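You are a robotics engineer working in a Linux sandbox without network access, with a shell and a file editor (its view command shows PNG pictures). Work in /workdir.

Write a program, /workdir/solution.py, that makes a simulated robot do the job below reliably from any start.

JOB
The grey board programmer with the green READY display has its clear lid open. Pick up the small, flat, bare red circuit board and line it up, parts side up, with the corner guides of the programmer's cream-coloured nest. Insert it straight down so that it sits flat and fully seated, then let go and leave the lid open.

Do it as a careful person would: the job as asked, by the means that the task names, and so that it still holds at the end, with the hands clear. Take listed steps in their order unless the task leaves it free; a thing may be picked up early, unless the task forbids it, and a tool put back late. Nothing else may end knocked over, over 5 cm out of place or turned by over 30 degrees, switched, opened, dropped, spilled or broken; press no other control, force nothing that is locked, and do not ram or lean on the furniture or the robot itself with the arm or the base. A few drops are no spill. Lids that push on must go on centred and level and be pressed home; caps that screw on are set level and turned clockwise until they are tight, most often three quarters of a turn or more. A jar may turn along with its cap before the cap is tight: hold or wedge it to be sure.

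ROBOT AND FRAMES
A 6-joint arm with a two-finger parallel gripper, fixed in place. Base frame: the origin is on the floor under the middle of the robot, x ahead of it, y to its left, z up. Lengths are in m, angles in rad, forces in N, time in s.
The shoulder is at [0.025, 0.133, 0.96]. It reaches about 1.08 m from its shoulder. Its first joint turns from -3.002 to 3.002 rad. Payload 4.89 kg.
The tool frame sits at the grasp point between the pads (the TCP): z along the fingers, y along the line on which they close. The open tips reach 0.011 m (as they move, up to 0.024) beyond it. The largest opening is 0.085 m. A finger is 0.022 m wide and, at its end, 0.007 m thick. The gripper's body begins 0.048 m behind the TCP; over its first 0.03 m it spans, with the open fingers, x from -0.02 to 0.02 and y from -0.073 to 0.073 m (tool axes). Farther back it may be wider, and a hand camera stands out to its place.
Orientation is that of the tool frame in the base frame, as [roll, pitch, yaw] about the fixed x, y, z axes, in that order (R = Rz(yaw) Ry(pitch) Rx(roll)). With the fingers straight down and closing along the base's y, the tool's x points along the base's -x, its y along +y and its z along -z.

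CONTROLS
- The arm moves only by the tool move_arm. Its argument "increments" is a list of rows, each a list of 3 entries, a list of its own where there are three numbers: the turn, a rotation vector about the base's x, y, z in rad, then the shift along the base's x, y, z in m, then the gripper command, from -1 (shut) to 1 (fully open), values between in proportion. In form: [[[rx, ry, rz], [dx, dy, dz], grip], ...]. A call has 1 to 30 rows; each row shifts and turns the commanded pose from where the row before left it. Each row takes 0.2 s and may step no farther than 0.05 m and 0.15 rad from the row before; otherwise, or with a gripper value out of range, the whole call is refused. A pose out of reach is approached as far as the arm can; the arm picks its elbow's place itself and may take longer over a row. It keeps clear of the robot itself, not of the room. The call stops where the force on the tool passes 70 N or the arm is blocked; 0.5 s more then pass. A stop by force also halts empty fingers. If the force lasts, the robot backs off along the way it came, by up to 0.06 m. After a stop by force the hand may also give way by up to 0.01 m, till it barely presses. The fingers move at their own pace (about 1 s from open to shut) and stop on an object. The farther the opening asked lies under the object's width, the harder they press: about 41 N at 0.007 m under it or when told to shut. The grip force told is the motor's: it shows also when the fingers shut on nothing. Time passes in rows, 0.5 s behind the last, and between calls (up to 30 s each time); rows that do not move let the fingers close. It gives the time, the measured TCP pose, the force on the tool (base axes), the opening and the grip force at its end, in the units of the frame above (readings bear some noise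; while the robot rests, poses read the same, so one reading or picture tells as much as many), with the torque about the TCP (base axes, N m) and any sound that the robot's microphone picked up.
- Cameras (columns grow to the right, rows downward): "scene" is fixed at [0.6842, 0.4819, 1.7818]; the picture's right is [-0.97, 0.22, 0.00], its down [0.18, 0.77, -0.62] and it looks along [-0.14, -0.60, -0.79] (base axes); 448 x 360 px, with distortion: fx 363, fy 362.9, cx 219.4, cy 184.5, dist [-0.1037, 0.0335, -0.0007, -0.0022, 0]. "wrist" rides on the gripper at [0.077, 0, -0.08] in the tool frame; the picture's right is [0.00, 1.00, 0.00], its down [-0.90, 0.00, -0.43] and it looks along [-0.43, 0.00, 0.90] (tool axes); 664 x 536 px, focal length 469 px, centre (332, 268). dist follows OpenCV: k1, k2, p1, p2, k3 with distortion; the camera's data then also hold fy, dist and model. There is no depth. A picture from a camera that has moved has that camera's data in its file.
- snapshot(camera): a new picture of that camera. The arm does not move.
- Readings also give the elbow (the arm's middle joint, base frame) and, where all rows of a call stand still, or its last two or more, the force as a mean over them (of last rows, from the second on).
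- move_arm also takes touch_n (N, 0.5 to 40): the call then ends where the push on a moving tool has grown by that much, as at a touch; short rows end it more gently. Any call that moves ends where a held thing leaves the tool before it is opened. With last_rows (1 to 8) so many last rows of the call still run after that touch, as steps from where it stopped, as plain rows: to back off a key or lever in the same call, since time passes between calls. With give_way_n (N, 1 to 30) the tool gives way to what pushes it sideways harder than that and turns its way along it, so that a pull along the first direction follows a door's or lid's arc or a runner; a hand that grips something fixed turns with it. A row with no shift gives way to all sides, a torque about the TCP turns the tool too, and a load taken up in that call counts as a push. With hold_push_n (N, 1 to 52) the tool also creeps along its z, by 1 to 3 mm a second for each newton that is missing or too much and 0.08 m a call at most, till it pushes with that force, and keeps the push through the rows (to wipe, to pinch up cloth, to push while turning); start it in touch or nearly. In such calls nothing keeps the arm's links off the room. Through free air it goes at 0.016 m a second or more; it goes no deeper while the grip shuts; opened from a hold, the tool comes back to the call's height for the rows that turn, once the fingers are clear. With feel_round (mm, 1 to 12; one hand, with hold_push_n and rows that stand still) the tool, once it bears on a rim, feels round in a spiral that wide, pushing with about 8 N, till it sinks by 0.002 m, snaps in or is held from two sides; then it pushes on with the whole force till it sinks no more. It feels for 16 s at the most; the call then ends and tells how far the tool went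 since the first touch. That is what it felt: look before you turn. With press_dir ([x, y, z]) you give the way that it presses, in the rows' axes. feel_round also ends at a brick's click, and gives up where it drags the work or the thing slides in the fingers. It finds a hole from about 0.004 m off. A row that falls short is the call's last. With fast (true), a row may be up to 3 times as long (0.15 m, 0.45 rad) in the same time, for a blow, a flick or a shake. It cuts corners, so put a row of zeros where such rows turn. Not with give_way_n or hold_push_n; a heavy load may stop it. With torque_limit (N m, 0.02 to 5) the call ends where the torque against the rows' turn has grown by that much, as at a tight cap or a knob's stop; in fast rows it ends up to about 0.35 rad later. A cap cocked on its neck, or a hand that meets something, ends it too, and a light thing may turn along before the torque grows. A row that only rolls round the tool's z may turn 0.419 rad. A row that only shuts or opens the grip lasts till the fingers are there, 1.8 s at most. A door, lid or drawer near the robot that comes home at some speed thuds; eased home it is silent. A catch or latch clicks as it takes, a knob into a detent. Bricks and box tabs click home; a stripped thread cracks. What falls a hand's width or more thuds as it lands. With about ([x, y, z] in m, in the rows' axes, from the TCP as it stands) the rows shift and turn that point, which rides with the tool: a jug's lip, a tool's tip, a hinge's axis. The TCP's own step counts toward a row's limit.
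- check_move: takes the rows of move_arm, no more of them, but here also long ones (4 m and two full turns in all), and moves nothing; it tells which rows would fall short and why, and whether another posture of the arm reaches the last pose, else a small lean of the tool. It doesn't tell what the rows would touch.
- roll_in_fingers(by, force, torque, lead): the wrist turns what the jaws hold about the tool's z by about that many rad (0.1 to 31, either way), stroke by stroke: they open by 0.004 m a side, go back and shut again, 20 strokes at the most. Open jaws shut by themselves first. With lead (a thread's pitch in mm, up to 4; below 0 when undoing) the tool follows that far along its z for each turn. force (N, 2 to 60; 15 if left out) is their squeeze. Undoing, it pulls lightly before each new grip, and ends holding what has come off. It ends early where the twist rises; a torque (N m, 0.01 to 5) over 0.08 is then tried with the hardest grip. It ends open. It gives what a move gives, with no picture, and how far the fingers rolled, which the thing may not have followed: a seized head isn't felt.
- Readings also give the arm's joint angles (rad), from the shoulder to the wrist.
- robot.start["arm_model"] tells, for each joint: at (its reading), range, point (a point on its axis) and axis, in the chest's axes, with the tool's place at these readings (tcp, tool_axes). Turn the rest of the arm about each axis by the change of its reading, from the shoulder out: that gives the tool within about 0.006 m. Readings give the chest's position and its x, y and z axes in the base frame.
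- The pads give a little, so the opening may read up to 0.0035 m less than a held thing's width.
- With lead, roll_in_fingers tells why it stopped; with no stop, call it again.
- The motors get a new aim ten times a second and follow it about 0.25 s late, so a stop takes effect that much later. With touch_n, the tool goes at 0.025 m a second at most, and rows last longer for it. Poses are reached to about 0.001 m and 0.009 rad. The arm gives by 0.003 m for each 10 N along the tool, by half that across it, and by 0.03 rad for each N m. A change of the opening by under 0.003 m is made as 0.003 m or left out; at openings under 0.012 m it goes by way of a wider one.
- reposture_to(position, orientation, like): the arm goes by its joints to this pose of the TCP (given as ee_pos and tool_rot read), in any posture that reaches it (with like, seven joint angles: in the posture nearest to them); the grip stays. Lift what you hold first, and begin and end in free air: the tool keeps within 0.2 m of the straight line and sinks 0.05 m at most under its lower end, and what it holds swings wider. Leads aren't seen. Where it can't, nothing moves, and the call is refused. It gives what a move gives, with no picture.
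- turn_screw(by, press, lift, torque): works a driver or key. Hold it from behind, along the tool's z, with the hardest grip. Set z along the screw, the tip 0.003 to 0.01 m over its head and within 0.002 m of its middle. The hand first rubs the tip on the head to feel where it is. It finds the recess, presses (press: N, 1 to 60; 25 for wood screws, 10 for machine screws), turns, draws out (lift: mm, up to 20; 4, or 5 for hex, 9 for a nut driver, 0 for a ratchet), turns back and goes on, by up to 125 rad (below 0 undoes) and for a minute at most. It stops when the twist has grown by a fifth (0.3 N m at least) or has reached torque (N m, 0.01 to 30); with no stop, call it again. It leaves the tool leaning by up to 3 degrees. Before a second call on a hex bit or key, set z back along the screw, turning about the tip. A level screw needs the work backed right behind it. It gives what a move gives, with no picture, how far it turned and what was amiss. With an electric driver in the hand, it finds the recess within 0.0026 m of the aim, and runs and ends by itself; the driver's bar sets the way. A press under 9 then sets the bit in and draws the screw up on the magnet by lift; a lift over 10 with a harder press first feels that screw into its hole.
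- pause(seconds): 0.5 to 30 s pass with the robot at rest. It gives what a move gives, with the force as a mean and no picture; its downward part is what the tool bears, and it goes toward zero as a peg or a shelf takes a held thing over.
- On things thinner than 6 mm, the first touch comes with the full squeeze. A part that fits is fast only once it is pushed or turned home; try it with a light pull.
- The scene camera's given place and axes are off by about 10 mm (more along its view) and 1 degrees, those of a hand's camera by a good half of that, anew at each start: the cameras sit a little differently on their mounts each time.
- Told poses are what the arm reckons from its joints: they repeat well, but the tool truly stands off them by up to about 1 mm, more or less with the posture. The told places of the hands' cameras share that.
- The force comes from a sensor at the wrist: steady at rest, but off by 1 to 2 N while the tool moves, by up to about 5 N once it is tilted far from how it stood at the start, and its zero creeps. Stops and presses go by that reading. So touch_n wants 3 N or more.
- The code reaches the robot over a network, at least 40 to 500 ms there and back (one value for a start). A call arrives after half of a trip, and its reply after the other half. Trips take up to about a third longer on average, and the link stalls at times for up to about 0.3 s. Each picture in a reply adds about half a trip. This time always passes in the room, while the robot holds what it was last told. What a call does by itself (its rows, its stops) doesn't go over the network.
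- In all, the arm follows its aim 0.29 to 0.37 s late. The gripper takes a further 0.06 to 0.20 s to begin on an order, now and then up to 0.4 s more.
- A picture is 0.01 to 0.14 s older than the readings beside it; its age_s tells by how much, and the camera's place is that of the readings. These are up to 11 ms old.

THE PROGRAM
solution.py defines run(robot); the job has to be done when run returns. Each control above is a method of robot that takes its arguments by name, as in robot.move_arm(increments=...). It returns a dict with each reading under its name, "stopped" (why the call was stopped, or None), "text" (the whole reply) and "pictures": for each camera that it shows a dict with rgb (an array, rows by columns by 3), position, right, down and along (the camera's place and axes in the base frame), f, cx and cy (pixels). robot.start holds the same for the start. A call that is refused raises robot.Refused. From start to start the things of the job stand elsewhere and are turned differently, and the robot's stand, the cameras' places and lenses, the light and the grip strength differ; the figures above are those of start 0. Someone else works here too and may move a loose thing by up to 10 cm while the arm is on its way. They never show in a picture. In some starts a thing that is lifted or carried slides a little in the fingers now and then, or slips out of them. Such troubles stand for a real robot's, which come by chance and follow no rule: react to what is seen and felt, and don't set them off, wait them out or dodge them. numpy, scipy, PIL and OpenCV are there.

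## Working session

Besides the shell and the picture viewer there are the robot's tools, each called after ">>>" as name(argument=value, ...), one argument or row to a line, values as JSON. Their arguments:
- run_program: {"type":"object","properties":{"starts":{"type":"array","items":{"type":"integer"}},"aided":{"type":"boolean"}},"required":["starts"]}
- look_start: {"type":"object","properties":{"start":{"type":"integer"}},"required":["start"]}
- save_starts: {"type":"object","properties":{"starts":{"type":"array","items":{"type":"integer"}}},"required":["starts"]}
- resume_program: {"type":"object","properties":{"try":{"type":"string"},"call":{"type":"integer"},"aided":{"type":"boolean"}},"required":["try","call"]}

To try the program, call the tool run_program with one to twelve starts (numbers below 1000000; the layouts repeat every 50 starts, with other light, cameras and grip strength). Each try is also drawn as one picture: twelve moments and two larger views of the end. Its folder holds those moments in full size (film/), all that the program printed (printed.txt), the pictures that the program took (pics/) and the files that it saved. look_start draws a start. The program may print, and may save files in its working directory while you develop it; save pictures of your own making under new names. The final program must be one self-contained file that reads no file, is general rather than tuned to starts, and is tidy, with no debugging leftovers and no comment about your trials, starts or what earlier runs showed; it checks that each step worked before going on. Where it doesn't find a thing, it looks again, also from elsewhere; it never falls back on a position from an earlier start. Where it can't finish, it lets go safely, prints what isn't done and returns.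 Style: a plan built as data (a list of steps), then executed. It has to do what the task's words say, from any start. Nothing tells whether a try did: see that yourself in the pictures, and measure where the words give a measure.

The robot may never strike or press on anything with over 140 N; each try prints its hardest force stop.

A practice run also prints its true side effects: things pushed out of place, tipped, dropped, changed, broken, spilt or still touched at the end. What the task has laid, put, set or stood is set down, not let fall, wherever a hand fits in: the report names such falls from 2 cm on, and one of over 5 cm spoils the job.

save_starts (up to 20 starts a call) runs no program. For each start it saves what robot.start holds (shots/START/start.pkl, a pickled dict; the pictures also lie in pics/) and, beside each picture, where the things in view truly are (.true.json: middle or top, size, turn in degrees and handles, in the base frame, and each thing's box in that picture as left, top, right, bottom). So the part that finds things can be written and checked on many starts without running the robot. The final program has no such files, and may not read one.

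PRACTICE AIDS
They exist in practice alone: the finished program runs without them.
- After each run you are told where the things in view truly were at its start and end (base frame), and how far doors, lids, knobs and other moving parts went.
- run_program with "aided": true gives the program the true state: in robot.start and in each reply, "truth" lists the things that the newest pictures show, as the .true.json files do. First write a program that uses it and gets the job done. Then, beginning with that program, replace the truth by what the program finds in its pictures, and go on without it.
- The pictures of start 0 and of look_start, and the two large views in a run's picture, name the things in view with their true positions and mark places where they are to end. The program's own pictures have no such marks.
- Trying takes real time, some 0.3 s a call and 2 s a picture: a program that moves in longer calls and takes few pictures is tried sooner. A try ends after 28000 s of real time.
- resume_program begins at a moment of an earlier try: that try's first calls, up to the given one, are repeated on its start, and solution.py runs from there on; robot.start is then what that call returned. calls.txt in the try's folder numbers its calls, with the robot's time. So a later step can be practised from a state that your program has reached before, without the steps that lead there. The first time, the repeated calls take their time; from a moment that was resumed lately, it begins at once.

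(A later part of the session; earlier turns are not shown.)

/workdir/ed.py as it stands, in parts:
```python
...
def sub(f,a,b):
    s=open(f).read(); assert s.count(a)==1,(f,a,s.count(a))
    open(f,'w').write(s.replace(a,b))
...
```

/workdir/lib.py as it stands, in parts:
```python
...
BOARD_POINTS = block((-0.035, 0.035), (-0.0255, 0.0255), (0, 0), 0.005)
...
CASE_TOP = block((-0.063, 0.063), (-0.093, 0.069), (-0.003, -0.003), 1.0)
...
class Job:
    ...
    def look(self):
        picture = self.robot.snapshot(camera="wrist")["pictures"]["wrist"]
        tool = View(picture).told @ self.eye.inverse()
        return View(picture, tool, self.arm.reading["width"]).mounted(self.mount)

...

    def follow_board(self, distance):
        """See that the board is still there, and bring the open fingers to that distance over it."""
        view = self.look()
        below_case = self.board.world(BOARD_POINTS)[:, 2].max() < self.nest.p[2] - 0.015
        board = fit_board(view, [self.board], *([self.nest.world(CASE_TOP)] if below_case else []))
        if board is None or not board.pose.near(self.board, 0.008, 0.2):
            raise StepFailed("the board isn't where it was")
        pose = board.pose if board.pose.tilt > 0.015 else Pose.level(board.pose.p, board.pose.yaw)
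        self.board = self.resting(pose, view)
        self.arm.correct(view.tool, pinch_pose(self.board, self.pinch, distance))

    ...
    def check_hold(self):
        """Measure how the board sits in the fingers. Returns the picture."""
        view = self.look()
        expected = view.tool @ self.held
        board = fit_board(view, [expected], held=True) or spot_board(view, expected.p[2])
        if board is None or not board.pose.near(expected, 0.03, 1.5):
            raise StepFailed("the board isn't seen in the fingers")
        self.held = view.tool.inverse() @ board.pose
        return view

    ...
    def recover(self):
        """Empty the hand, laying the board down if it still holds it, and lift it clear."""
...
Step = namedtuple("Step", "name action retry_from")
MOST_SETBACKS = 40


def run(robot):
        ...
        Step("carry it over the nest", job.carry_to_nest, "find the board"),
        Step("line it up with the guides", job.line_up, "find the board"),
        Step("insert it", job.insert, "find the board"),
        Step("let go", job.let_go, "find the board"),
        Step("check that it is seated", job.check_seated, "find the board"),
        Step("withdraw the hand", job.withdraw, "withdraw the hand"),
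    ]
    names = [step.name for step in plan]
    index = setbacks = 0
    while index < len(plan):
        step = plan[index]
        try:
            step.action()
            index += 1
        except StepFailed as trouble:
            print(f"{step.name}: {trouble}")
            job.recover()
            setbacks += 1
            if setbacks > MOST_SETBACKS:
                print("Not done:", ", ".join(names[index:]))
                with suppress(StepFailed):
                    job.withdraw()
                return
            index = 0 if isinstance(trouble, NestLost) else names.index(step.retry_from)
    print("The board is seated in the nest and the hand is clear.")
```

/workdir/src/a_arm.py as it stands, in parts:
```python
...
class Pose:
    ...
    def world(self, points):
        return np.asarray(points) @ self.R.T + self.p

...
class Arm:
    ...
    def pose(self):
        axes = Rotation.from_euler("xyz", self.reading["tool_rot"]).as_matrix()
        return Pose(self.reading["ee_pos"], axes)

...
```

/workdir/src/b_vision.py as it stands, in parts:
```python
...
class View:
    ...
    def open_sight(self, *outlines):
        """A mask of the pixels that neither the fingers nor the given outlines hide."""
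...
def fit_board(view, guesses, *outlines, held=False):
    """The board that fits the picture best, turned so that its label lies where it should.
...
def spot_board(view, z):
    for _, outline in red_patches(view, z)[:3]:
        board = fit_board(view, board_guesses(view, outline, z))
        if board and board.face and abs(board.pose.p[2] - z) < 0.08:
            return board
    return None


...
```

```bash
cd /workdir && cat src/b_vision.py; cat src/d_debug.py; cat ed.py show.sh
```

```text
# ---------------------------------------------------------------- what the things look like

# A rectangle to look for: its colour steps down outwards (order 1), or it is a thin line (order 2).
Slab = namedtuple("Slab", "half_u half_v middle_u top bottom colour order")

BOARD = Slab(0.035, 0.0255, 0.0, 0.0016, 0.0, (1.0, -1.0, 0.0), 1)
PRINTED_FRAME = Slab(0.0268, 0.0192, 0.0049, 0.0016, 0.0016, (0.0, 1.0, 0.0), 2)
PLATE = Slab(0.052, 0.045, 0.0, -0.0012, -0.0025, (1.0, 1.0, -2.0), 1)
LABEL = (-0.0295, -0.017)
NEST_HEIGHT = 0.042
BENCH_GUESS = 0.9


class View:
    """A picture with its camera."""

    def __init__(self, picture, tool=None, opening=FULL_OPENING):
        self.rgb = picture["rgb"].astype(np.float32)
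        axes = np.transpose([picture["right"], picture["down"], picture["along"]])
        self.told = Pose(picture["position"], Rotation.from_matrix(axes).as_matrix())
        self.camera = self.told
        self.focal = np.array([picture["f"], picture.get("fy", picture["f"])])
        self.centre = np.array([picture["cx"], picture["cy"]]) - 0.5
        self.dist = np.array(picture.get("dist", np.zeros(5)), float)
        self.tool, self.opening = tool, opening

    def mounted(self, mount_error):
        self.camera = self.told.nudged(mount_error)
        return self

    def pixels(self, points):
        q = self.camera.local(points)
        depth = np.maximum(q[..., 2], 1e-3)
        x, y = q[..., 0] / depth, q[..., 1] / depth
        if self.dist.any():
            k1, k2, p1, p2, k3 = self.dist
            r2 = np.minimum(x * x + y * y, 1.0)
            gain = 1 + r2 * (k1 + r2 * (k2 + r2 * k3))
            x, y = (x * gain + 2 * p1 * x * y + p2 * (r2 + 2 * x * x),
                    y * gain + 2 * p2 * x * y + p1 * (r2 + 2 * y * y))
        return np.stack([x, y], -1) * self.focal + self.centre

    def rays(self, pixels):
        flat = ((np.reshape(pixels, (-1, 1, 2)) - self.centre) / self.focal).astype(float)
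        flat = cv2.undistortPoints(flat, np.eye(3), self.dist)[:, 0]
        return np.c_[flat, np.ones(len(flat))]

    def on_level(self, pixels, z):
        """Where the pixels' rays meet the height z."""
        rays = self.rays(pixels) @ self.camera.R.T
        return self.camera.p + rays * ((z - self.camera.p[2]) / np.minimum(rays[:, 2:], -0.05))

    def open_sight(self, *outlines):
        """A mask of the pixels that neither the fingers nor the given outlines hide."""
        mask = np.ones(self.rgb.shape[:2], np.uint8)
        outlines = list(outlines)
        if self.tool is not None:
            inner, tip = self.opening / 2 - 0.002, tip_reach(self.opening)
            for side in (-1, 1):
                for half, outer, z0, z1 in ((0.013, 0.012, tip + 0.002, tip - 0.04),
                                            (0.018, 0.03, tip - 0.03, tip - 0.06)):
                    outlines.append(self.tool.world([[x, side * y, z] for x in (-half, half)
                                                     for y in (inner, inner + outer)
                                                     for z in (z0, z1)]))
        for outline in outlines:
            corners = np.clip(self.pixels(outline), -3000, 3000).astype(np.int32)
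            cv2.fillConvexPoly(mask, cv2.convexHull(corners), 0)
        return mask

    def flattened(self, frame, us, vs, *outlines):
        """The picture on a grid in the frame's u-v plane, and where that grid is in open sight."""
        u, v = np.meshgrid(us, vs)
        at = self.pixels(frame.world(np.stack([u, v, 0 * u], -1))).astype(np.float32)
        spacing = np.linalg.norm(at[len(vs) // 2, len(us) // 2] - at[len(vs) // 2, len(us) // 2 - 1])
        rgb = self.rgb if spacing < 1.5 else cv2.GaussianBlur(self.rgb, (0, 0), min(spacing, 12) / 2.5)
        image = cv2.remap(rgb, at, None, cv2.INTER_LINEAR, borderMode=cv2.BORDER_REPLICATE)
        return image, cv2.remap(self.open_sight(*outlines), at, None, cv2.INTER_NEAREST) > 0


def rim(slab, margin=0.0):
    """The corners of the slab's top face."""
    u, v = slab.half_u + margin, slab.half_v + margin
    return np.array([[u, v, 0], [-u, v, 0], [-u, -v, 0], [u, -v, 0]]) + [slab.middle_u, 0, slab.top]


def redness(rgb):
    """Near 1 for the board's red, near 0 for grey, brass and cream, below 0 for the mat."""
    r, g, b = np.moveaxis(rgb, -1, 0)
    return (r - g - np.maximum(g - b, 0) - 0.5 * np.maximum(b - g, 0)) / (r + 20)


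def shades(rgb):
    r, g, b = np.moveaxis(rgb + 15, -1, 0)
    return np.dstack([np.log(r + g + b), 3 * np.log((r + g) / (2 * b)),
                      1.5 * np.log(2 * g / (r + b))]).astype(np.float32)


def programmer_template(cell):
    """The programmer from above, 0.14 m by 0.15 m: bench, case, plate, display and button."""
    u, v = np.meshgrid(np.arange(-69.5, 70), np.arange(-99.5, 50))
    image = np.full(u.shape + (3,), 170, np.float32)
    for (u0, u1, v0, v1), colour in (((-60, 60, -90, 66), (62, 66, 76)),
                                     ((-52, 52, -45, 45), (195, 182, 135)),
                                     ((-52, 21, -81, -60), (14, 20, 22)),
                                     ((-46, 14, -76, -64), (55, 115, 85)),
                                     ((37, 49, -76, -64), (25, 125, 50))):
        image[(u > u0) & (u < u1) & (v > v0) & (v < v1)] = colour
    scale = 0.001 / cell
    return shades(cv2.resize(image, None, fx=scale, fy=scale, interpolation=cv2.INTER_AREA))


def match_programmer(view, centre, radius, yaws, cell):
    """The nest's pose at which the programmer fits the picture best, and how well it does."""
    template = programmer_template(cell)
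    grid = np.arange(-radius - 0.1, radius + 0.1, cell)
    best = (-1.0, None)
    for yaw in yaws:
        frame = Pose.level(centre, yaw)
        image, seen = view.flattened(frame, grid, grid)
        scores = cv2.matchTemplate(shades(image), template, cv2.TM_CCOEFF_NORMED)
        share = cv2.matchTemplate(seen.astype(np.float32), np.ones(template.shape[:2], np.float32),
                                  cv2.TM_CCORR) / template[..., 0].size
        _, score, _, (column, row) = cv2.minMaxLoc(np.where(share > 0.7, scores, -1))
        if score > best[0]:
            place = [grid[column] - cell / 2 + 0.07, grid[row] - cell / 2 + 0.1, 0]
            best = (score, Pose.level(frame.world(place), yaw))
    return best


def spot_nest(view, z):
    """A rough pose of the nest, or None if the picture doesn't show it."""
    centre = view.on_level(view.centre, z)[0]
    radius = min(0.9, 0.9 * np.linalg.norm(centre - view.camera.p))
    score, nest = match_programmer(view, centre, radius, np.radians(np.arange(0, 360, 12)), 0.005)
    if nest is not None:
        yaws = nest.yaw + np.radians(np.arange(-9, 10, 1.5))
        score, nest = match_programmer(view, nest.p, 0.02, yaws, 0.002)
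    return nest if score > 0.45 else None


def red_patches(view, z):
    """Board-like red patches, the likeliest first, as (middle at height z, outline in pixels)."""
    red = (redness(cv2.GaussianBlur(view.rgb, (0, 0), 0.8)) > 0.24).astype(np.uint8)
    if view.tool is not None:
        red = cv2.morphologyEx(red, cv2.MORPH_OPEN, np.ones((3, 3), np.uint8))
        red = cv2.morphologyEx(red, cv2.MORPH_CLOSE, np.ones((7, 7), np.uint8))
    patches = []
    for contour in cv2.findContours(red, cv2.RETR_EXTERNAL, cv2.CHAIN_APPROX_SIMPLE)[0]:
        if cv2.contourArea(contour) < 15:
            continue
        outline = cv2.convexHull(contour)[:, 0]
        flat = view.on_level(outline, z)[:, :2].astype(np.float32)
        middle, size, _ = cv2.minAreaRect(flat)
        solidity = cv2.contourArea(contour) / cv2.contourArea(outline)
        if 0.025 < max(size) < 0.16 and min(size) > 0.012:
            misfit = (abs(np.log(max(size) / 0.07)) + abs(np.log(min(size) / 0.051))
                      + 2 - solidity - cv2.contourArea(flat) / (size[0] * size[1]))
            patches.append((misfit, np.r_[middle, z], outline))
    return [patch[1:] for patch in sorted(patches, key=lambda patch: patch[0])]


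Edges = namedtuple("Edges", "points pixels normals sides sought")


def trace_edges(view, pose, slab, reach, sight):
    """Look for the slab's outline in the picture, up to reach pixels from where it should be."""
    eye, corners = pose.local(view.camera.p), rim(slab)
    along = np.linspace(0.06, 0.94, 24)[:, None]
    points, outer, tangents = [], [], []
    for a, b in zip(corners, np.roll(corners, -1, 0)):
        out = (a + b) / 2 - corners.mean(0)
        line = a + along * (b - a)
        if (eye - a) @ out > 0:
            line[:, 2] = slab.bottom
        points.append(line)
        outer.append(line + 0.02 * out)
        tangents.append(line + 0.02 * (b - a))
    points = np.vstack(points)
    at = view.pixels(pose.world(points))
    tangent = view.pixels(pose.world(np.vstack(tangents))) - at
    tangent /= np.linalg.norm(tangent, axis=1, keepdims=True) + 1e-9
    normal = tangent[:, ::-1] * [1, -1]
    normal *= np.sign(np.sum(normal * (view.pixels(pose.world(np.vstack(outer))) - at), 1))[:, None]

    offsets = np.arange(-reach - 2, reach + 2.01, 0.25)
    grid = (at[:, None, None] + normal[:, None, None] * offsets[:, None, None]
            + tangent[:, None, None] * np.arange(-2, 3)[:, None])
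    profiles = map_coordinates(view.rgb @ np.float32(slab.colour), [grid[..., 1], grid[..., 0]],
                               order=1, mode="nearest").mean(2)
    fall = -gaussian_filter1d(profiles, 3, axis=1, order=slab.order)[:, 7:-7] * 4 ** slab.order
    peak = 1 + np.argmax(fall[:, 1:-1], 1)
    before, top, after = (fall[np.arange(len(at)), peak + k] for k in (-1, 0, 1))
    shift = offsets[7 + peak] + 0.25 * (after - before) / np.maximum(2 * (2 * top - before - after), 1e-6)
    sought = map_coordinates(sight, [at[:, 1], at[:, 0]], order=0) > 0
    found = sought & (top > 5) & (top >= before) & (top >= after)
    return Edges(points[found], (at + normal * shift[:, None])[found], normal[found],
                 np.repeat(np.arange(4), len(along))[found], int(sought.sum()))


def edge_errors(view, pose, edges):
    return np.sum((edges.pixels - view.pixels(pose.world(edges.points))) * edges.normals, 1)


def fit_slab(view, guess, slab, doubt, reaches, sight):
    """Fit the slab's pose to its outline. doubt says how far each of the pose's six numbers
    may stray. Returns the pose, the share of the outline that fits and the count per side."""
    step, doubt = np.zeros(6), np.asarray(doubt)
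    for reach in reaches:
        edges = trace_edges(view, guess.nudged(step * doubt), slab, reach, sight)
        step = least_squares(
            lambda x: np.r_[edge_errors(view, guess.nudged(x * doubt), edges), 0.5 * x], step,
            loss="cauchy", f_scale=max(0.5, reach / 6), max_nfev=25).x
    pose = guess.nudged(step * doubt)
    good = np.abs(edge_errors(view, pose, edges)) < 1.0
    return pose, good.sum() / max(edges.sought, 1), np.bincount(edges.sides[good], minlength=4)


def fit_nest(view, guess, radius, *outlines):
    """The nest's pose in a near picture, up to radius from the guess, or None.
    The outlines are those of things that hide a part of it."""
    yaws = guess.yaw + np.radians([-4, -2, 0, 2, 4])
    score, nest = match_programmer(view, guess.p, radius, yaws, 0.002)
    if score < 0.4:
        return None
    nest, share, counts = fit_slab(view, nest, PLATE, [0.01] * 3 + [0.02, 0.02, 0.05],
                                   (16, 8, 4, 2), view.open_sight(*outlines))
    return nest if share > 0.55 and counts.sum() > 45 else None


def plate_in_place(view, nest, *outlines):
    """Whether the picture shows cream just inside the plate's outline and grey just outside."""
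    grid = np.arange(-0.06, 0.06, 0.001)
    image, seen = view.flattened(nest, grid, grid, *outlines)
    u, v = np.meshgrid(grid, grid)
    beyond = np.maximum(np.abs(u) - PLATE.half_u, np.abs(v) - PLATE.half_v)
    inside, outside = (shades(image)[seen & (np.abs(beyond - way * 0.0045) < 0.0015), 1] for way in (-1, 1))
    return min(len(inside), len(outside)) > 20 and np.median(inside) - np.median(outside) > 0.5


def calibrate(views, nests):
    """From several views of the nest: its pose and how the hand camera is off its told mount."""
    traced = [trace_edges(view, nest, PLATE, 2, view.open_sight()) for view, nest in zip(views, nests)]
    doubt = np.array([0.004] * 3 + [0.01] * 3)

    def nest_at(x):
        return Pose.level(nests[0].p + 0.01 * x[6:9], nests[0].yaw + 0.01 * x[9])

    def errors(x):
        fits = [edge_errors(view.mounted(x[:6] * doubt), nest_at(x), edges) - x[10]
                for view, edges in zip(views, traced)]
        return np.concatenate(fits + [x[:6], 4 * x[10:]])

    x = least_squares(errors, np.zeros(11), loss="soft_l1").x
    x = least_squares(errors, x, loss="cauchy", f_scale=0.7).x
    return nest_at(x), x[:6] * doubt, np.median(np.abs(errors(x)))


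# face is "parts", "back", or None where the picture doesn't tell.
Board = namedtuple("Board", "pose face whole")


def board_guesses(view, outline, z):
    """Poses to start a fit from: lying level, or in the perspective of its four corners."""
    flat = view.on_level(outline, z)[:, :2].astype(np.float32)
    middle, size, angle = cv2.minAreaRect(flat)
    yaw = np.radians(angle) + (np.pi / 2 if size[1] > size[0] else 0)
    middle = np.r_[middle, z]
    scale = np.sqrt(0.0705 * 0.0515 / (size[0] * size[1]))
    yield Pose.level(view.camera.p + scale * (middle - view.camera.p) - UP * BOARD.top / 2, yaw)
    yield Pose.level(middle, yaw)
    hull = outline.astype(np.float32)
    for tolerance in np.linspace(0.01, 0.08, 8) * cv2.arcLength(hull, True):
        corners = cv2.approxPolyDP(hull, tolerance, True)[:, 0]
        if len(corners) == 4:
            break
    else:
        return
    if cv2.contourArea(corners, True) > 0:
        corners = corners[::-1]
    for first in range(2):
        seen = np.ascontiguousarray(view.rays(np.roll(corners, first, 0))[:, :2])
        _, turns, shifts, _ = cv2.solvePnPGeneric(rim(BOARD) * [1, 1, 0], seen, np.eye(3), None,
                                                  flags=cv2.SOLVEPNP_IPPE)
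        for vector, shift in list(zip(turns, shifts))[:1]:
            if np.isfinite(vector).all():
                yield view.camera @ Pose(shift.ravel(), turn(vector))


def fit_board(view, guesses, *outlines, held=False):
    """The board that fits the picture best, turned so that its label lies where it should.
    The outlines are those of things that may hide a part of it."""
    sight = np.ones(view.rgb.shape[:2], np.uint8) if held else view.open_sight(*outlines)
    best = None
    for guess in guesses:
        pose, share, counts = fit_slab(view, guess, BOARD, [0.01] * 3 + [0.15] * 3, (12, 6, 3, 2), sight)
        if np.sort(counts)[1] >= 5 and (best is None or counts.sum() > best[2].sum() + 3):
            best = pose, share, counts
            if counts.sum() > 80:
                break
    if best is None or best[1] < 0.5:
        return None
    pose, _, counts = best
    whole = counts.min() >= 8
    us, vs = np.linspace(-0.033, 0.033, 67), np.linspace(-0.023, 0.023, 47)
    image, seen = view.flattened(pose @ Pose(UP * BOARD.top), us, vs, *outlines)
    red = redness(image)
    if not seen.any() or np.median(red[seen]) < 0.15:
        return None
    u, v = np.meshgrid(us, vs)
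    chip = seen & (red < np.median(red[seen]) / 2)
    if chip[np.hypot(u, v) < 0.007].mean() > 0.55:
        return Board(pose, "back", whole)
    parts = (np.abs(u - LABEL[0]) < 0.003) & ((np.abs(v - LABEL[1]) < 0.003) | (np.abs(v) < 0.003))
    bare = (np.abs(u - LABEL[0] - 0.011) < 0.003) & (v < 0.004) & (v > -0.012)
    marks = []
    for half_turn in (1, -1):
        at_parts, at_bare = (red[zone[::half_turn, ::half_turn] & seen] for zone in (parts, bare))
        known = len(at_parts) > 10 and len(at_bare) > 10
        marks.append(1 - np.median(at_parts) / max(np.median(at_bare), 0.05) if known else 0.0)
    if marks[1] > marks[0]:
        pose = pose @ Pose.level(np.zeros(3), np.pi)
    finer, _, on_frame = fit_slab(view, pose, PRINTED_FRAME, [0.002] * 3 + [0.04] * 3, (4, 2), sight)
    return Board(finer if on_frame.min() >= 7 else pose, "parts" if max(marks) > 0.5 else None, whole)


def spot_board(view, z):
    for _, outline in red_patches(view, z)[:3]:
        board = fit_board(view, board_guesses(view, outline, z))
        if board and board.face and abs(board.pose.p[2] - z) < 0.08:
            return board
    return None


class Clutter:
    """Where, round a place on the bench, the picture shows more than bare mat or bench top.
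    Things whose outlines are given don't count; what is out of sight counts a little."""

    CELL = 0.001

    def __init__(self, view, middle, radius, *outlines):
        self.frame, self.radius, self.eye = Pose(middle), radius, view.camera.p
        grid = np.arange(-radius, radius, self.CELL)
        image, seen = view.flattened(self.frame, grid, grid)
        unknown = view.flattened(self.frame, grid, grid, *outlines)[1]
        image = shades(cv2.medianBlur(image, 5))
        image -= np.median(image[unknown], 0) if unknown.any() else 0
        bright = ((image[..., 0] > 0.4) | ~unknown).astype(np.uint8)
        bench_beside_mat = cv2.morphologyEx(bright, cv2.MORPH_OPEN, np.ones((25, 25), np.uint8)) > 0
        self.map = np.where(seen, unknown & ~bench_beside_mat & (np.linalg.norm(image, axis=2) > 0.55), 0.3)

    def under(self, points):
        cells = (self.frame.local(points) + self.radius) / self.CELL
        return map_coordinates(self.map, [cells[:, 1], cells[:, 0]], order=0)

    def share(self, points):
        return self.under(points).sum() / max(len(points), 1)

    def risk(self, points):
        """Counts the points that may be inside a thing: those with something both under them
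        and on their line of sight. The higher they are, the less they count."""
        height = points[:, 2] - self.frame.p[2]
        points, weight = points[height < 0.055], np.minimum(1, (0.055 - height[height < 0.055]) / 0.025)
        rays = points - self.eye
        behind = self.eye + rays * (self.frame.p[2] - self.eye[2]) / rays[:, 2:]
        return np.sum(weight * self.under(points) * self.under(behind))


# ---- development tracing (not part of the final program)
import pickle, time
np.set_printoptions(suppress=True, linewidth=200, precision=1)
_LOG = []; _VIEWS = []; _T = {}
_PN = {id(p): a for p, a in zip(PINCHES, [(q, round(sl * 1e3), round(float(l), 2), t) for q in range(4) for sl in np.arange(-3, 4) * (0.008 if q % 2 else 0.006) for l in np.arange(-6, 7) * 0.14 for t in ((0, -0.12, 0.12) if abs(l) > 0.2 else (0,))])}
def _log(*a):
    _LOG.append(" ".join(str(x) for x in a))
def _mm(p): return np.round(np.asarray(p) * 1e3, 1)
def _ps(P): return f"{_mm(P.p)} r{np.round(np.degrees(turn_vector(P.R)), 1)}"
def _wrap(name, show=None):
    f = getattr(Job, name)
    def g(self, *a, **k):
        c = time.process_time()
        try:
            r = f(self, *a, **k)
        except StepFailed as e:
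            _log(f"{self.arm.reading['t']:.0f}s {name} FAILED {e} | tool {_mm(self.arm.pose.p)} w {self.arm.reading['width']}")
            raise
        _log(f"{self.arm.reading['t']:.0f}s {name} cpu{time.process_time()-c:.1f}", show(self, r, a) if show else "")
        return r
    setattr(Job, name, g)
def _truth(self):
    t = _T.get("circuit board")
    return "" if not t else f"true {t['centre']} {t['yaw']} {t.get('tilt')}"
def _b(self): return f"{_mm(self.board.p)} yaw {np.degrees(self.board.yaw):.1f} tilt {np.degrees(self.board.tilt):.1f} {_truth(self)}"
_wrap("find_nest"); _wrap("measure_nest", lambda s, r, a: f"{_ps(s.nest)} mount {_mm(s.mount[:3])} {np.degrees(s.mount[3:])}")
_PN.update({id(p): f"turning {i}" for i, p in enumerate(TURNING_PINCHES)})
_wrap("find_board", lambda s, r, a: f"{'up' if s.parts_up else 'DOWN'} {_ps(s.nest.inverse() @ s.board)} nest {_mm(s.nest.p[:2])} {_truth(s)}")
_wrap("choose_pinch", lambda s, r, a: f"q/slide/lean {_PN[id(r[0])]} way {len(r[1])}")
_wrap("follow_board", lambda s, r, a: _b(s))
_wrap("check_hold", lambda s, r, a: f"{_ps(NEST_PINCH.tool @ s.held)} w {s.arm.reading['width']} g {s.arm.reading['grip_force']}")
_wrap("measure_gap", lambda s, r, a: f"{_ps(r)} F {s.arm.reading['wrist_force']} z {s.arm.pose.p[2]:.4f}")
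_wrap("choose_spot", lambda s, r, a: _ps(s.nest.inverse() @ r[0]) + f" tool tilt {np.degrees(r[1][-1].tilt):.0f} way {len(r[1])}")
for _n in ("pinch_board", "check_grip_fits", "carry_to_nest", "insert", "lay_down", "let_go", "withdraw"): _wrap(_n)
_wrap("check_seated")
_look = Job.look
def _look2(self):
    v = _look(self)
    _VIEWS.append(dict(t=self.arm.reading['t'], told=(v.told.p, v.told.R), focal=v.focal, centre=v.centre, dist=v.dist, tool=(v.tool.p, v.tool.R), opening=v.opening, mount=self.mount,
        nest=self.nest and (self.nest.p, self.nest.R), held=self.held and (self.held.p, self.held.R), board=self.board and (self.board.p, self.board.R), line=len(_LOG)))
    _log(f"   pic {len(_VIEWS)-1}")
    return v
Job.look = _look2
_feel = Arm.feel
def _feel2(self, shift, step, force=3.5):
    z = self.pose.p.copy()
    r = _feel(self, shift, step, force)
    _log(f"   feel {_mm(shift)} touched {r} went {_mm(self.pose.p - z)} z {self.pose.p[2]:.4f}")
    return r
Arm.feel = _feel2
class _Spy:
    def __init__(self, robot): self.r = robot; self.start = robot.start; self.Refused = robot.Refused
    def __getattr__(self, n):
        def f(**k):
            out = getattr(self.r, n)(**k)
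            _T.update({t['name']: t for t in out.get('truth', [])})
            if 'short by' in out['text'] and 'SHORT' not in _LOG[-1]: _log("   SHORT", n, [l for l in out['text'].split(chr(10)) if 'short by' in l][0][:130])
            if n == 'pause': _log("   RESYNC", out.get('ee_pos'))
            if out.get('stopped') and 'changed by as much' not in out['stopped']: _log("   STOP", out['stopped'][:150], out.get('ee_pos'))
            return out
        return f
_run = run
def run(robot):
    try:
        _run(_Spy(robot))
    finally:
        open("log.txt", "w").write("\n".join(_LOG) + "\n")
        pickle.dump(_VIEWS, open("views.pkl", "wb"))
A,B,C,D='/workdir/src/a_arm.py','/workdir/src/b_vision.py','/workdir/src/c_job.py','/workdir/src/d_debug.py'
def sub(f,a,b):
    s=open(f).read(); assert s.count(a)==1,(f,a,s.count(a))
    open(f,'w').write(s.replace(a,b))
def between(f,a,b,new):
    s=open(f).read(); i=s.index(a); j=s.index(b,i)
    open(f,'w').write(s[:i]+new+s[j:])
#!/bin/bash
# show.sh run-dir pattern
for d in $1; do echo "== $d"; grep -E "$2" $d/log.txt | sed 's/cpu[0-9.]* //' | cut -c1-${3:-150}; done
```

```bash
cd /workdir && python - <<'EOF'
from ed import *
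sub(B,'''    def open_sight(self, *outlines):
        """A mask of the pixels that neither the fingers nor the given outlines hide."""''','''    def open_sight(self, *outlines, fingers=True):
        """A mask of the pixels that neither the fingers nor the given outlines hide."""''')
sub(B,'''        if self.tool is not None:
            inner, tip''','''        if fingers and self.tool is not None:
            inner, tip''')
sub(B,'''    sight = np.ones(view.rgb.shape[:2], np.uint8) if held else view.open_sight(*outlines)
''','''    sight = view.open_sight(*outlines, fingers=not held)
''')
sub(C,'''    def follow_board(self, distance):
        """See that the board is still there, and bring the open fingers to that distance over it."""
        view = self.look()
        below_case = self.board.world(BOARD_POINTS)[:, 2].max() < self.nest.p[2] - 0.015
        board = fit_board(view, [self.board], *([self.nest.world(CASE_TOP)] if below_case else []))
''','''    def covers(self, board):
        """The outlines of what may hide a part of a board in this pose."""
        below_case = board.world(BOARD_POINTS)[:, 2].max() < self.nest.p[2] - 0.015
        return [self.nest.world(CASE_TOP)] if below_case else []

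    def follow_board(self, distance):
        """See that the board is still there, and bring the open fingers to that distance over it."""
        view = self.look()
        board = fit_board(view, [self.board], *self.covers(self.board))
''')
sub(C,'''        board = fit_board(view, [expected], held=True) or spot_board(view, expected.p[2])
''','''        board = (fit_board(view, [expected], *self.covers(expected), held=True)
                 or spot_board(view, expected.p[2]))
''')
sub(C,'''MOST_SETBACKS = 40
''','''MOST_SETBACKS = 40
MOST_REPEATS = 10
''')
sub(C,'''    index = setbacks = 0
''','''    index, setbacks = 0, []
''')
sub(C,'''            print(f"{step.name}: {trouble}")
            job.recover()
            setbacks += 1
            if setbacks > MOST_SETBACKS:
''','''            setbacks.append(f"{step.name}: {trouble}")
            print(setbacks[-1])
            job.recover()
            if len(setbacks) > MOST_SETBACKS or setbacks[-MOST_REPEATS:] == setbacks[-1:] * MOST_REPEATS:
''')
EOF
./build.sh && awk 'length>110{print FILENAME": "FNR": "length}' src/a_arm.py src/b_vision.py src/c_job.py; python -m pyflakes lib.py 2>&1 | head; ls runs | tail -5
```

```text
python3.13: No module named pyflakes
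036_start145
036_start45
036_start77
036_start80
036_start95
```

>>> run_program(
  starts=[200,201,202,203,204,205,206,207,208,209,210,211],
)

```text
start 200: the program ran to its end; ended at 86 s after 67 calls; force stops 0; side effects: none; picture: runs/037_start200/film.png
truly, at the start (base frame, m): circuit board middle [0.907, -0.015, 0.906], turned 136.0 degrees; programmer's nest top [0.797, -0.2, 0.942], turned -90.0 degrees; flash button middle [0.727, -0.243, 0.943], slid to -0.0 (shut 0.0, open 0.002); board programmer middle [0.785, -0.2, 0.927], turned -90.0 degrees; programmer lid middle [0.87, -0.2, 1.008], turned to 105.0 degrees (shut 0.0, open 105.0); hand pump plunger middle [0.816, -0.36, 1.022], slid to -0.0 (shut 0.0, open 0.035); display lens middle [0.78, 0.02, 0.904], turned -90.0 degrees
truly, at the end (base frame, m): circuit board middle [0.797, -0.2, 0.945], turned -90.0 degrees; programmer's nest top [0.797, -0.2, 0.942], turned -90.0 degrees; flash button middle [0.727, -0.243, 0.943], slid to -0.0 (shut 0.0, open 0.002); board programmer middle [0.785, -0.2, 0.927], turned -90.0 degrees; programmer lid middle [0.87, -0.2, 1.008], turned to 105.0 degrees (shut 0.0, open 105.0); hand pump plunger middle [0.816, -0.36, 1.022], slid to -0.0 (shut 0.0, open 0.035); display lens middle [0.78, 0.02, 0.904], turned -90.0 degrees
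truly, parts that move: flash button slides from 0 (shut) to 2 (open) mm: -0 at the start, -0 to -0 on the way, -0 at the end; programmer lid turns from 0 (shut) to 105 (open) degrees: 105 at the start, 105 to 105 on the way, 105 at the end; hand pump plunger slides from 0 (shut) to 35 (open) mm: -0 at the start, -0 to -0 on the way, -0 at the end; red vent tap turns from 0 (shut) to 90 (open) degrees: 90 at the start, 90 to 90 on the way, 90 at the end; board test button slides from 0 (shut) to 0 (open) mm: -0 at the start, -0 to -0 on the way, -0 at the end; ribbed union nut turns from 0 (shut) to 360 (open) degrees: 0 at the start, 0 to 0 on the way, 0 at the end
The board is seated in the nest and the hand is clear.

start 201: the program ran to its end; ended at 104 s after 68 calls; force stops 0; side effects: none; picture: runs/037_start201/film.png
truly, at the start (base frame, m): circuit board middle [0.767, 0.153, 0.906], turned 48.0 degrees; programmer's nest top [0.747, -0.2, 0.942], turned -90.0 degrees; display lens middle [0.73, 0.02, 0.904], turned -90.0 degrees
truly, at the end (base frame, m): circuit board middle [0.747, -0.2, 0.945], turned -90.0 degrees; programmer's nest top [0.747, -0.2, 0.942], turned -90.0 degrees; display lens middle [0.73, 0.02, 0.904], turned -90.0 degrees
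truly, parts that move: programmer lid turns from 0 (shut) to 105 (open) degrees: 105 at the start, 105 to 105 on the way, 105 at the end; hand pump plunger slides from 0 (shut) to 35 (open) mm: -0 at the start, -0 to -0 on the way, -0 at the end; red vent tap turns from 0 (shut) to 90 (open) degrees: 90 at the start, 90 to 90 on the way, 90 at the end; flash button slides from 0 (shut) to 2 (open) mm: -0 at the start, -0 to -0 on the way, -0 at the end; ribbed union nut turns from 0 (shut) to 360 (open) degrees: -0 at the start, -0 to -0 on the way, -0 at the end; board test button slides from 0 (shut) to 0 (open) mm: -0 at the start, -0 to -0 on the way, -0 at the end; meter power button slides from 0 (shut) to 1 (open) mm: -0 at the start, -0 to -0 on the way, -0 at the end
The board is seated in the nest and the hand is clear.

start 202: the program ran to its end; ended at 97 s after 85 calls; force stops 0; side effects: none; picture: runs/037_start202/film.png
truly, at the start (base frame, m): circuit board middle [0.849, -0.104, 0.906], turned -63.0 degrees; programmer's nest top [0.797, -0.3, 0.942], turned -90.0 degrees; flash button middle [0.727, -0.343, 0.943], slid to -0.0 (shut 0.0, open 0.002); hand pump plunger middle [0.816, -0.46, 1.022], slid to -0.0 (shut 0.0, open 0.035); board programmer middle [0.785, -0.3, 0.927], turned -90.0 degrees; programmer lid middle [0.87, -0.3, 1.008], turned to 105.0 degrees (shut 0.0, open 105.0)
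truly, at the end (base frame, m): circuit board middle [0.797, -0.3, 0.945], turned -90.0 degrees; programmer's nest top [0.797, -0.3, 0.942], turned -90.0 degrees; flash button middle [0.727, -0.343, 0.943], slid to -0.0 (shut 0.0, open 0.002); hand pump plunger middle [0.816, -0.46, 1.022], slid to -0.0 (shut 0.0, open 0.035); board programmer middle [0.785, -0.3, 0.927], turned -90.0 degrees; programmer lid middle [0.87, -0.3, 1.008], turned to 105.0 degrees (shut 0.0, open 105.0)
truly, parts that move: flash button slides from 0 (shut) to 2 (open) mm: -0 at the start, -0 to -0 on the way, -0 at the end; hand pump plunger slides from 0 (shut) to 35 (open) mm: -0 at the start, -0 to -0 on the way, -0 at the end; programmer lid turns from 0 (shut) to 105 (open) degrees: 105 at the start, 105 to 105 on the way, 105 at the end; red vent tap turns from 0 (shut) to 90 (open) degrees: 90 at the start, 90 to 90 on the way, 90 at the end; board test button slides from 0 (shut) to 0 (open) mm: -0 at the start, -0 to -0 on the way, -0 at the end
pinch the board: the board isn't where it was
The board is seated in the nest and the hand is clear.

start 203: the program ran to its end; ended at 72 s after 70 calls; force stops 0; side effects: none; picture: runs/037_start203/film.png
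truly, at the start (base frame, m): circuit board middle [0.809, 0.068, 0.906], turned -107.0 degrees; programmer's nest top [0.797, -0.3, 0.942], turned -90.0 degrees; flash button middle [0.727, -0.343, 0.943], slid to -0.0 (shut 0.0, open 0.002); display lens middle [0.78, -0.08, 0.904], turned -90.0 degrees; board programmer middle [0.785, -0.3, 0.927], turned -90.0 degrees; programmer lid middle [0.87, -0.3, 1.008], turned to 105.0 degrees (shut 0.0, open 105.0)
truly, at the end (base frame, m): circuit board middle [0.797, -0.3, 0.945], turned -90.0 degrees; programmer's nest top [0.797, -0.3, 0.942], turned -90.0 degrees; flash button middle [0.727, -0.343, 0.943], slid to -0.0 (shut 0.0, open 0.002); display lens middle [0.78, -0.08, 0.904], turned -90.0 degrees; board programmer middle [0.785, -0.3, 0.927], turned -90.0 degrees; programmer lid middle [0.87, -0.3, 1.008], turned to 105.0 degrees (shut 0.0, open 105.0)
truly, parts that move: flash button slides from 0 (shut) to 2 (open) mm: -0 at the start, -0 to -0 on the way, -0 at the end; programmer lid turns from 0 (shut) to 105 (open) degrees: 105 at the start, 105 to 105 on the way, 105 at the end; hand pump plunger slides from 0 (shut) to 35 (open) mm: -0 at the start, -0 to -0 on the way, -0 at the end; red vent tap turns from 0 (shut) to 90 (open) degrees: 90 at the start, 90 to 90 on the way, 90 at the end; ribbed union nut turns from 0 (shut) to 360 (open) degrees: -0 at the start, -0 to -0 on the way, -0 at the end; grey union nut turns from 0 (shut) to 360 (open) degrees: 0 at the start, 0 to 0 on the way, 0 at the end; board test button slides from 0 (shut) to 0 (open) mm: -0 at the start, -0 to -0 on the way, -0 at the end; meter power button slides from 0 (shut) to 1 (open) mm: -0 at the start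, -0 to -0 on the way, -0 at the end
The board is seated in the nest and the hand is clear.

start 204: the program ran to its end; ended at 188 s after 149 calls; force stops 0; side effects: none; picture: runs/037_start204/film.png
truly, at the start (base frame, m): circuit board middle [0.839, 0.106, 0.906], turned 179.0 degrees; programmer's nest top [0.797, -0.2, 0.942], turned -90.0 degrees
truly, at the end (base frame, m): circuit board middle [0.797, -0.2, 0.945], turned -90.0 degrees; programmer's nest top [0.797, -0.2, 0.942], turned -90.0 degrees
truly, parts that move: programmer lid turns from 0 (shut) to 105 (open) degrees: 105 at the start, 105 to 105 on the way, 105 at the end; hand pump plunger slides from 0 (shut) to 35 (open) mm: -0 at the start, -0 to -0 on the way, -0 at the end; flash button slides from 0 (shut) to 2 (open) mm: -0 at the start, -0 to -0 on the way, -0 at the end; red vent tap turns from 0 (shut) to 90 (open) degrees: 90 at the start, 90 to 90 on the way, 90 at the end; ribbed union nut turns from 0 (shut) to 360 (open) degrees: -0 at the start, -0 to -0 on the way, -0 at the end; meter power button slides from 0 (shut) to 1 (open) mm: -0 at the start, -0 to -0 on the way, -0 at the end; grey union nut turns from 0 (shut) to 360 (open) degrees: 0 at the start, 0 to 0 on the way, 0 at the end; board test button slides from 0 (shut) to 0 (open) mm: -0 at the start, -0 to -0 on the way, -0 at the end
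pinch the board: the board isn't where it was
carry the board to the programmer: stopped in row 14: the held thing left the tool
carry the board to the programmer: stopped in row 3: the held thing left the tool
check the grip: this grip doesn't fit the nest, so the board is laid down for a new one
The board is seated in the nest and the hand is clear.

start 205: the program ran to its end; ended at 134 s after 80 calls; force stops 0; side effects: none; picture: runs/037_start205/film.png
truly, at the start (base frame, m): circuit board middle [0.857, 0.052, 0.906], turned 27.0 degrees; programmer's nest top [0.847, -0.25, 0.942], turned -90.0 degrees
truly, at the end (base frame, m): circuit board middle [0.847, -0.25, 0.945], turned -90.0 degrees; programmer's nest top [0.847, -0.25, 0.942], turned -90.0 degrees
truly, parts that move: programmer lid turns from 0 (shut) to 105 (open) degrees: 105 at the start, 105 to 105 on the way, 105 at the end; hand pump plunger slides from 0 (shut) to 35 (open) mm: -0 at the start, -0 to -0 on the way, -0 at the end; red vent tap turns from 0 (shut) to 90 (open) degrees: 90 at the start, 90 to 90 on the way, 90 at the end; flash button slides from 0 (shut) to 2 (open) mm: -0 at the start, -0 to -0 on the way, -0 at the end; ribbed union nut turns from 0 (shut) to 360 (open) degrees: -0 at the start, -0 to -0 on the way, -0 at the end; board test button slides from 0 (shut) to 0 (open) mm: -0 at the start, -0 to -0 on the way, -0 at the end
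pinch the board: the board isn't where it was
The board is seated in the nest and the hand is clear.

start 206: the program ran to its end; ended at 123 s after 85 calls; force stops 0; side effects: none; picture: runs/037_start206/film.png
truly, at the start (base frame, m): circuit board middle [0.847, 0.037, 0.906], turned 85.0 degrees; programmer's nest top [0.797, -0.25, 0.942], turned -90.0 degrees; flash button middle [0.727, -0.293, 0.943], slid to -0.0 (shut 0.0, open 0.002); board programmer middle [0.785, -0.25, 0.927], turned -90.0 degrees; programmer lid middle [0.87, -0.25, 1.008], turned to 105.0 degrees (shut 0.0, open 105.0)
truly, at the end (base frame, m): circuit board middle [0.797, -0.25, 0.945], turned -90.0 degrees; programmer's nest top [0.797, -0.25, 0.942], turned -90.0 degrees; flash button middle [0.727, -0.293, 0.943], slid to -0.0 (shut 0.0, open 0.002); board programmer middle [0.785, -0.25, 0.927], turned -90.0 degrees; programmer lid middle [0.87, -0.25, 1.008], turned to 105.0 degrees (shut 0.0, open 105.0)
truly, parts that move: flash button slides from 0 (shut) to 2 (open) mm: -0 at the start, -0 to -0 on the way, -0 at the end; programmer lid turns from 0 (shut) to 105 (open) degrees: 105 at the start, 105 to 105 on the way, 105 at the end; hand pump plunger slides from 0 (shut) to 35 (open) mm: -0 at the start, -0 to -0 on the way, -0 at the end; red vent tap turns from 0 (shut) to 90 (open) degrees: 90 at the start, 90 to 90 on the way, 90 at the end; ribbed union nut turns from 0 (shut) to 360 (open) degrees: -0 at the start, -0 to -0 on the way, -0 at the end; board test button slides from 0 (shut) to 0 (open) mm: -0 at the start, -0 to -0 on the way, -0 at the end; meter power button slides from 0 (shut) to 1 (open) mm: -0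 at the start, -0 to -0 on the way, -0 at the end
pinch the board: the board isn't where it was
The board is seated in the nest and the hand is clear.

start 207: the program ran to its end; ended at 125 s after 88 calls; force stops 0; side effects: none; picture: runs/037_start207/film.png
truly, at the start (base frame, m): circuit board middle [0.822, -0.064, 0.906], turned -34.0 degrees; programmer's nest top [0.747, -0.3, 0.942], turned -90.0 degrees; flash button middle [0.677, -0.343, 0.943], slid to -0.0 (shut 0.0, open 0.002)
truly, at the end (base frame, m): circuit board middle [0.747, -0.3, 0.945], turned -90.0 degrees; programmer's nest top [0.747, -0.3, 0.942], turned -90.0 degrees; flash button middle [0.677, -0.343, 0.943], slid to -0.0 (shut 0.0, open 0.002)
truly, parts that move: flash button slides from 0 (shut) to 2 (open) mm: -0 at the start, -0 to -0 on the way, -0 at the end; programmer lid turns from 0 (shut) to 105 (open) degrees: 105 at the start, 105 to 105 on the way, 105 at the end; hand pump plunger slides from 0 (shut) to 35 (open) mm: -0 at the start, -0 to -0 on the way, -0 at the end; red vent tap turns from 0 (shut) to 90 (open) degrees: 90 at the start, 90 to 90 on the way, 90 at the end; ribbed union nut turns from 0 (shut) to 360 (open) degrees: -0 at the start, -0 to -0 on the way, -0 at the end; board test button slides from 0 (shut) to 0 (open) mm: -0 at the start, -0 to -0 on the way, -0 at the end
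carry the board to the programmer: stopped in row 2: the held thing left the tool
The board is seated in the nest and the hand is clear.

start 208: the program ran to its end; ended at 93 s after 82 calls; force stops 0; side effects: none; picture: runs/037_start208/film.png
truly, at the start (base frame, m): circuit board middle [0.904, -0.021, 0.906], turned 4.0 degrees; programmer's nest top [0.847, -0.3, 0.942], turned -90.0 degrees; flash button middle [0.777, -0.343, 0.943], slid to -0.0 (shut 0.0, open 0.002)
truly, at the end (base frame, m): circuit board middle [0.847, -0.3, 0.945], turned -90.0 degrees; programmer's nest top [0.847, -0.3, 0.942], turned -90.0 degrees; flash button middle [0.777, -0.343, 0.943], slid to -0.0 (shut 0.0, open 0.002)
truly, parts that move: flash button slides from 0 (shut) to 2 (open) mm: -0 at the start, -0 to -0 on the way, -0 at the end; programmer lid turns from 0 (shut) to 105 (open) degrees: 105 at the start, 105 to 105 on the way, 105 at the end; hand pump plunger slides from 0 (shut) to 35 (open) mm: -0 at the start, -0 to -0 on the way, -0 at the end; red vent tap turns from 0 (shut) to 90 (open) degrees: 90 at the start, 90 to 90 on the way, 90 at the end; ribbed union nut turns from 0 (shut) to 360 (open) degrees: -0 at the start, -0 to -0 on the way, -0 at the end; grey union nut turns from 0 (shut) to 360 (open) degrees: 0 at the start, 0 to 0 on the way, 0 at the end; board test button slides from 0 (shut) to 0 (open) mm: -0 at the start, -0 to -0 on the way, -0 at the end; meter power button slides from 0 (shut) to 1 (open) mm: -0 at the start, -0 to -0 on the way, -0 at the end
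pinch the board: the board isn't where it was
The board is seated in the nest and the hand is clear.

start 209: the program ran to its end; ended at 112 s after 68 calls; force stops 0; side effects: none; picture: runs/037_start209/film.png
truly, at the start (base frame, m): circuit board middle [0.866, -0.045, 0.906], turned 135.0 degrees; programmer's nest top [0.797, -0.25, 0.942], turned -90.0 degrees; display lens middle [0.78, -0.03, 0.904], turned -90.0 degrees; flash button middle [0.727, -0.293, 0.943], slid to -0.0 (shut 0.0, open 0.002); board programmer middle [0.785, -0.25, 0.927], turned -90.0 degrees; programmer lid middle [0.87, -0.25, 1.008], turned to 105.0 degrees (shut 0.0, open 105.0); four-pin plug middle [0.917, 0.052, 0.905], turned 20.0 degrees; white probe lead middle [0.845, 0.235, 0.905]
truly, at the end (base frame, m): circuit board middle [0.797, -0.25, 0.945], turned -90.0 degrees; programmer's nest top [0.797, -0.25, 0.942], turned -90.0 degrees; display lens middle [0.78, -0.03, 0.904], turned -90.0 degrees; flash button middle [0.727, -0.293, 0.943], slid to -0.0 (shut 0.0, open 0.002); board programmer middle [0.785, -0.25, 0.927], turned -90.0 degrees; programmer lid middle [0.87, -0.25, 1.008], turned to 105.0 degrees (shut 0.0, open 105.0); four-pin plug middle [0.917, 0.052, 0.905], turned 20.0 degrees; white probe lead middle [0.845, 0.235, 0.905]
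truly, parts that move: flash button slides from 0 (shut) to 2 (open) mm: -0 at the start, -0 to -0 on the way, -0 at the end; programmer lid turns from 0 (shut) to 105 (open) degrees: 105 at the start, 105 to 105 on the way, 105 at the end; hand pump plunger slides from 0 (shut) to 35 (open) mm: -0 at the start, -0 to -0 on the way, -0 at the end; red vent tap turns from 0 (shut) to 90 (open) degrees: 90 at the start, 90 to 90 on the way, 90 at the end; ribbed union nut turns from 0 (shut) to 360 (open) degrees: -0 at the start, -0 to -0 on the way, -0 at the end; board test button slides from 0 (shut) to 0 (open) mm: -0 at the start, -0 to -0 on the way, -0 at the end
The board is seated in the nest and the hand is clear.

start 210: the program ran to its end; ended at 85 s after 73 calls; force stops 0; side effects: none; picture: runs/037_start210/film.png
truly, at the start (base frame, m): circuit board middle [0.87, -0.014, 0.906], turned 88.0 degrees; programmer's nest top [0.797, -0.25, 0.942], turned -90.0 degrees; flash button middle [0.727, -0.293, 0.943], slid to -0.0 (shut 0.0, open 0.002); hand pump plunger middle [0.816, -0.41, 1.022], slid to -0.0 (shut 0.0, open 0.035); board programmer middle [0.785, -0.25, 0.927], turned -90.0 degrees; red vent tap middle [0.772, -0.492, 0.953], turned to 90.0 degrees (shut 0.0, open 90.0); programmer lid middle [0.87, -0.25, 1.008], turned to 105.0 degrees (shut 0.0, open 105.0); air proof tester middle [0.78, -0.45, 0.942], turned -90.0 degrees
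truly, at the end (base frame, m): circuit board middle [0.797, -0.25, 0.945], turned -90.0 degrees; programmer's nest top [0.797, -0.25, 0.942], turned -90.0 degrees; flash button middle [0.727, -0.293, 0.943], slid to -0.0 (shut 0.0, open 0.002); hand pump plunger middle [0.816, -0.41, 1.022], slid to -0.0 (shut 0.0, open 0.035); board programmer middle [0.785, -0.25, 0.927], turned -90.0 degrees; red vent tap middle [0.772, -0.492, 0.953], turned to 90.0 degrees (shut 0.0, open 90.0); programmer lid middle [0.87, -0.25, 1.008], turned to 105.0 degrees (shut 0.0, open 105.0); air proof tester middle [0.78, -0.45, 0.942], turned -90.0 degrees
truly, parts that move: flash button slides from 0 (shut) to 2 (open) mm: -0 at the start, -0 to -0 on the way, -0 at the end; hand pump plunger slides from 0 (shut) to 35 (open) mm: -0 at the start, -0 to -0 on the way, -0 at the end; red vent tap turns from 0 (shut) to 90 (open) degrees: 90 at the start, 90 to 90 on the way, 90 at the end; programmer lid turns from 0 (shut) to 105 (open) degrees: 105 at the start, 105 to 105 on the way, 105 at the end; ribbed union nut turns from 0 (shut) to 360 (open) degrees: -0 at the start, -0 to -0 on the way, -0 at the end; board test button slides from 0 (shut) to 0 (open) mm: -0 at the start, -0 to -0 on the way, -0 at the end
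The board is seated in the nest and the hand is clear.

start 211: the program ran to its end; ended at 129 s after 92 calls; force stops 0; side effects: none; picture: runs/037_start211/film.png
truly, at the start (base frame, m): circuit board middle [0.645, -0.749, 0.906], turned 86.0 degrees; programmer's nest top [0.175, -0.811, 0.942], turned -135.0 degrees; printed meter cover middle [0.699, -0.312, 0.928], turned -42.0 degrees; brass check valve middle [0.676, -0.392, 0.925], turned 50.0 degrees; probe lead plug middle [0.524, -0.494, 0.905], turned 31.0 degrees; white probe lead middle [0.552, -0.502, 0.905]; brass union nut middle [0.773, -0.322, 0.926], turned to -0.0 degrees (shut 0.0, open 360.0); flow meter middle [0.71, -0.474, 0.932], turned 16.0 degrees
truly, at the end (base frame, m): circuit board middle [0.175, -0.811, 0.945], turned -135.0 degrees; programmer's nest top [0.175, -0.811, 0.942], turned -135.0 degrees; printed meter cover middle [0.699, -0.312, 0.928], turned -42.0 degrees; brass check valve middle [0.676, -0.392, 0.925], turned 50.0 degrees; probe lead plug middle [0.524, -0.494, 0.905], turned 31.0 degrees; white probe lead middle [0.552, -0.502, 0.905]; brass union nut middle [0.773, -0.322, 0.926], turned to -0.0 degrees (shut 0.0, open 360.0); flow meter middle [0.71, -0.474, 0.932], turned 16.0 degrees
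truly, parts that move: brass union nut turns from 0 (shut) to 360 (open) degrees: -0 at the start, -0 to -0 on the way, -0 at the end; programmer lid turns from 0 (shut) to 105 (open) degrees: 105 at the start, 105 to 105 on the way, 105 at the end; flash button slides from 0 (shut) to 2 (open) mm: -0 at the start, -0 to -0 on the way, -0 at the end; hand pump plunger slides from 0 (shut) to 35 (open) mm: -0 at the start, -0 to -0 on the way, -0 at the end; red vent tap turns from 0 (shut) to 90 (open) degrees: 90 at the start, 90 to 90 on the way, 90 at the end; ribbed union nut turns from 0 (shut) to 360 (open) degrees: -0 at the start, -0 to -0 on the way, -0 at the end; grey union nut turns from 0 (shut) to 360 (open) degrees: 0 at the start, 0 to 0 on the way, 0 at the end; board test button slides from 0 (shut) to 0 (open) mm: -0 at the start, -0 to -0 on the way, -0 at the end
check the grip: this grip doesn't fit the nest, so the board is laid down for a new one
The board is seated in the nest and the hand is clear.
```

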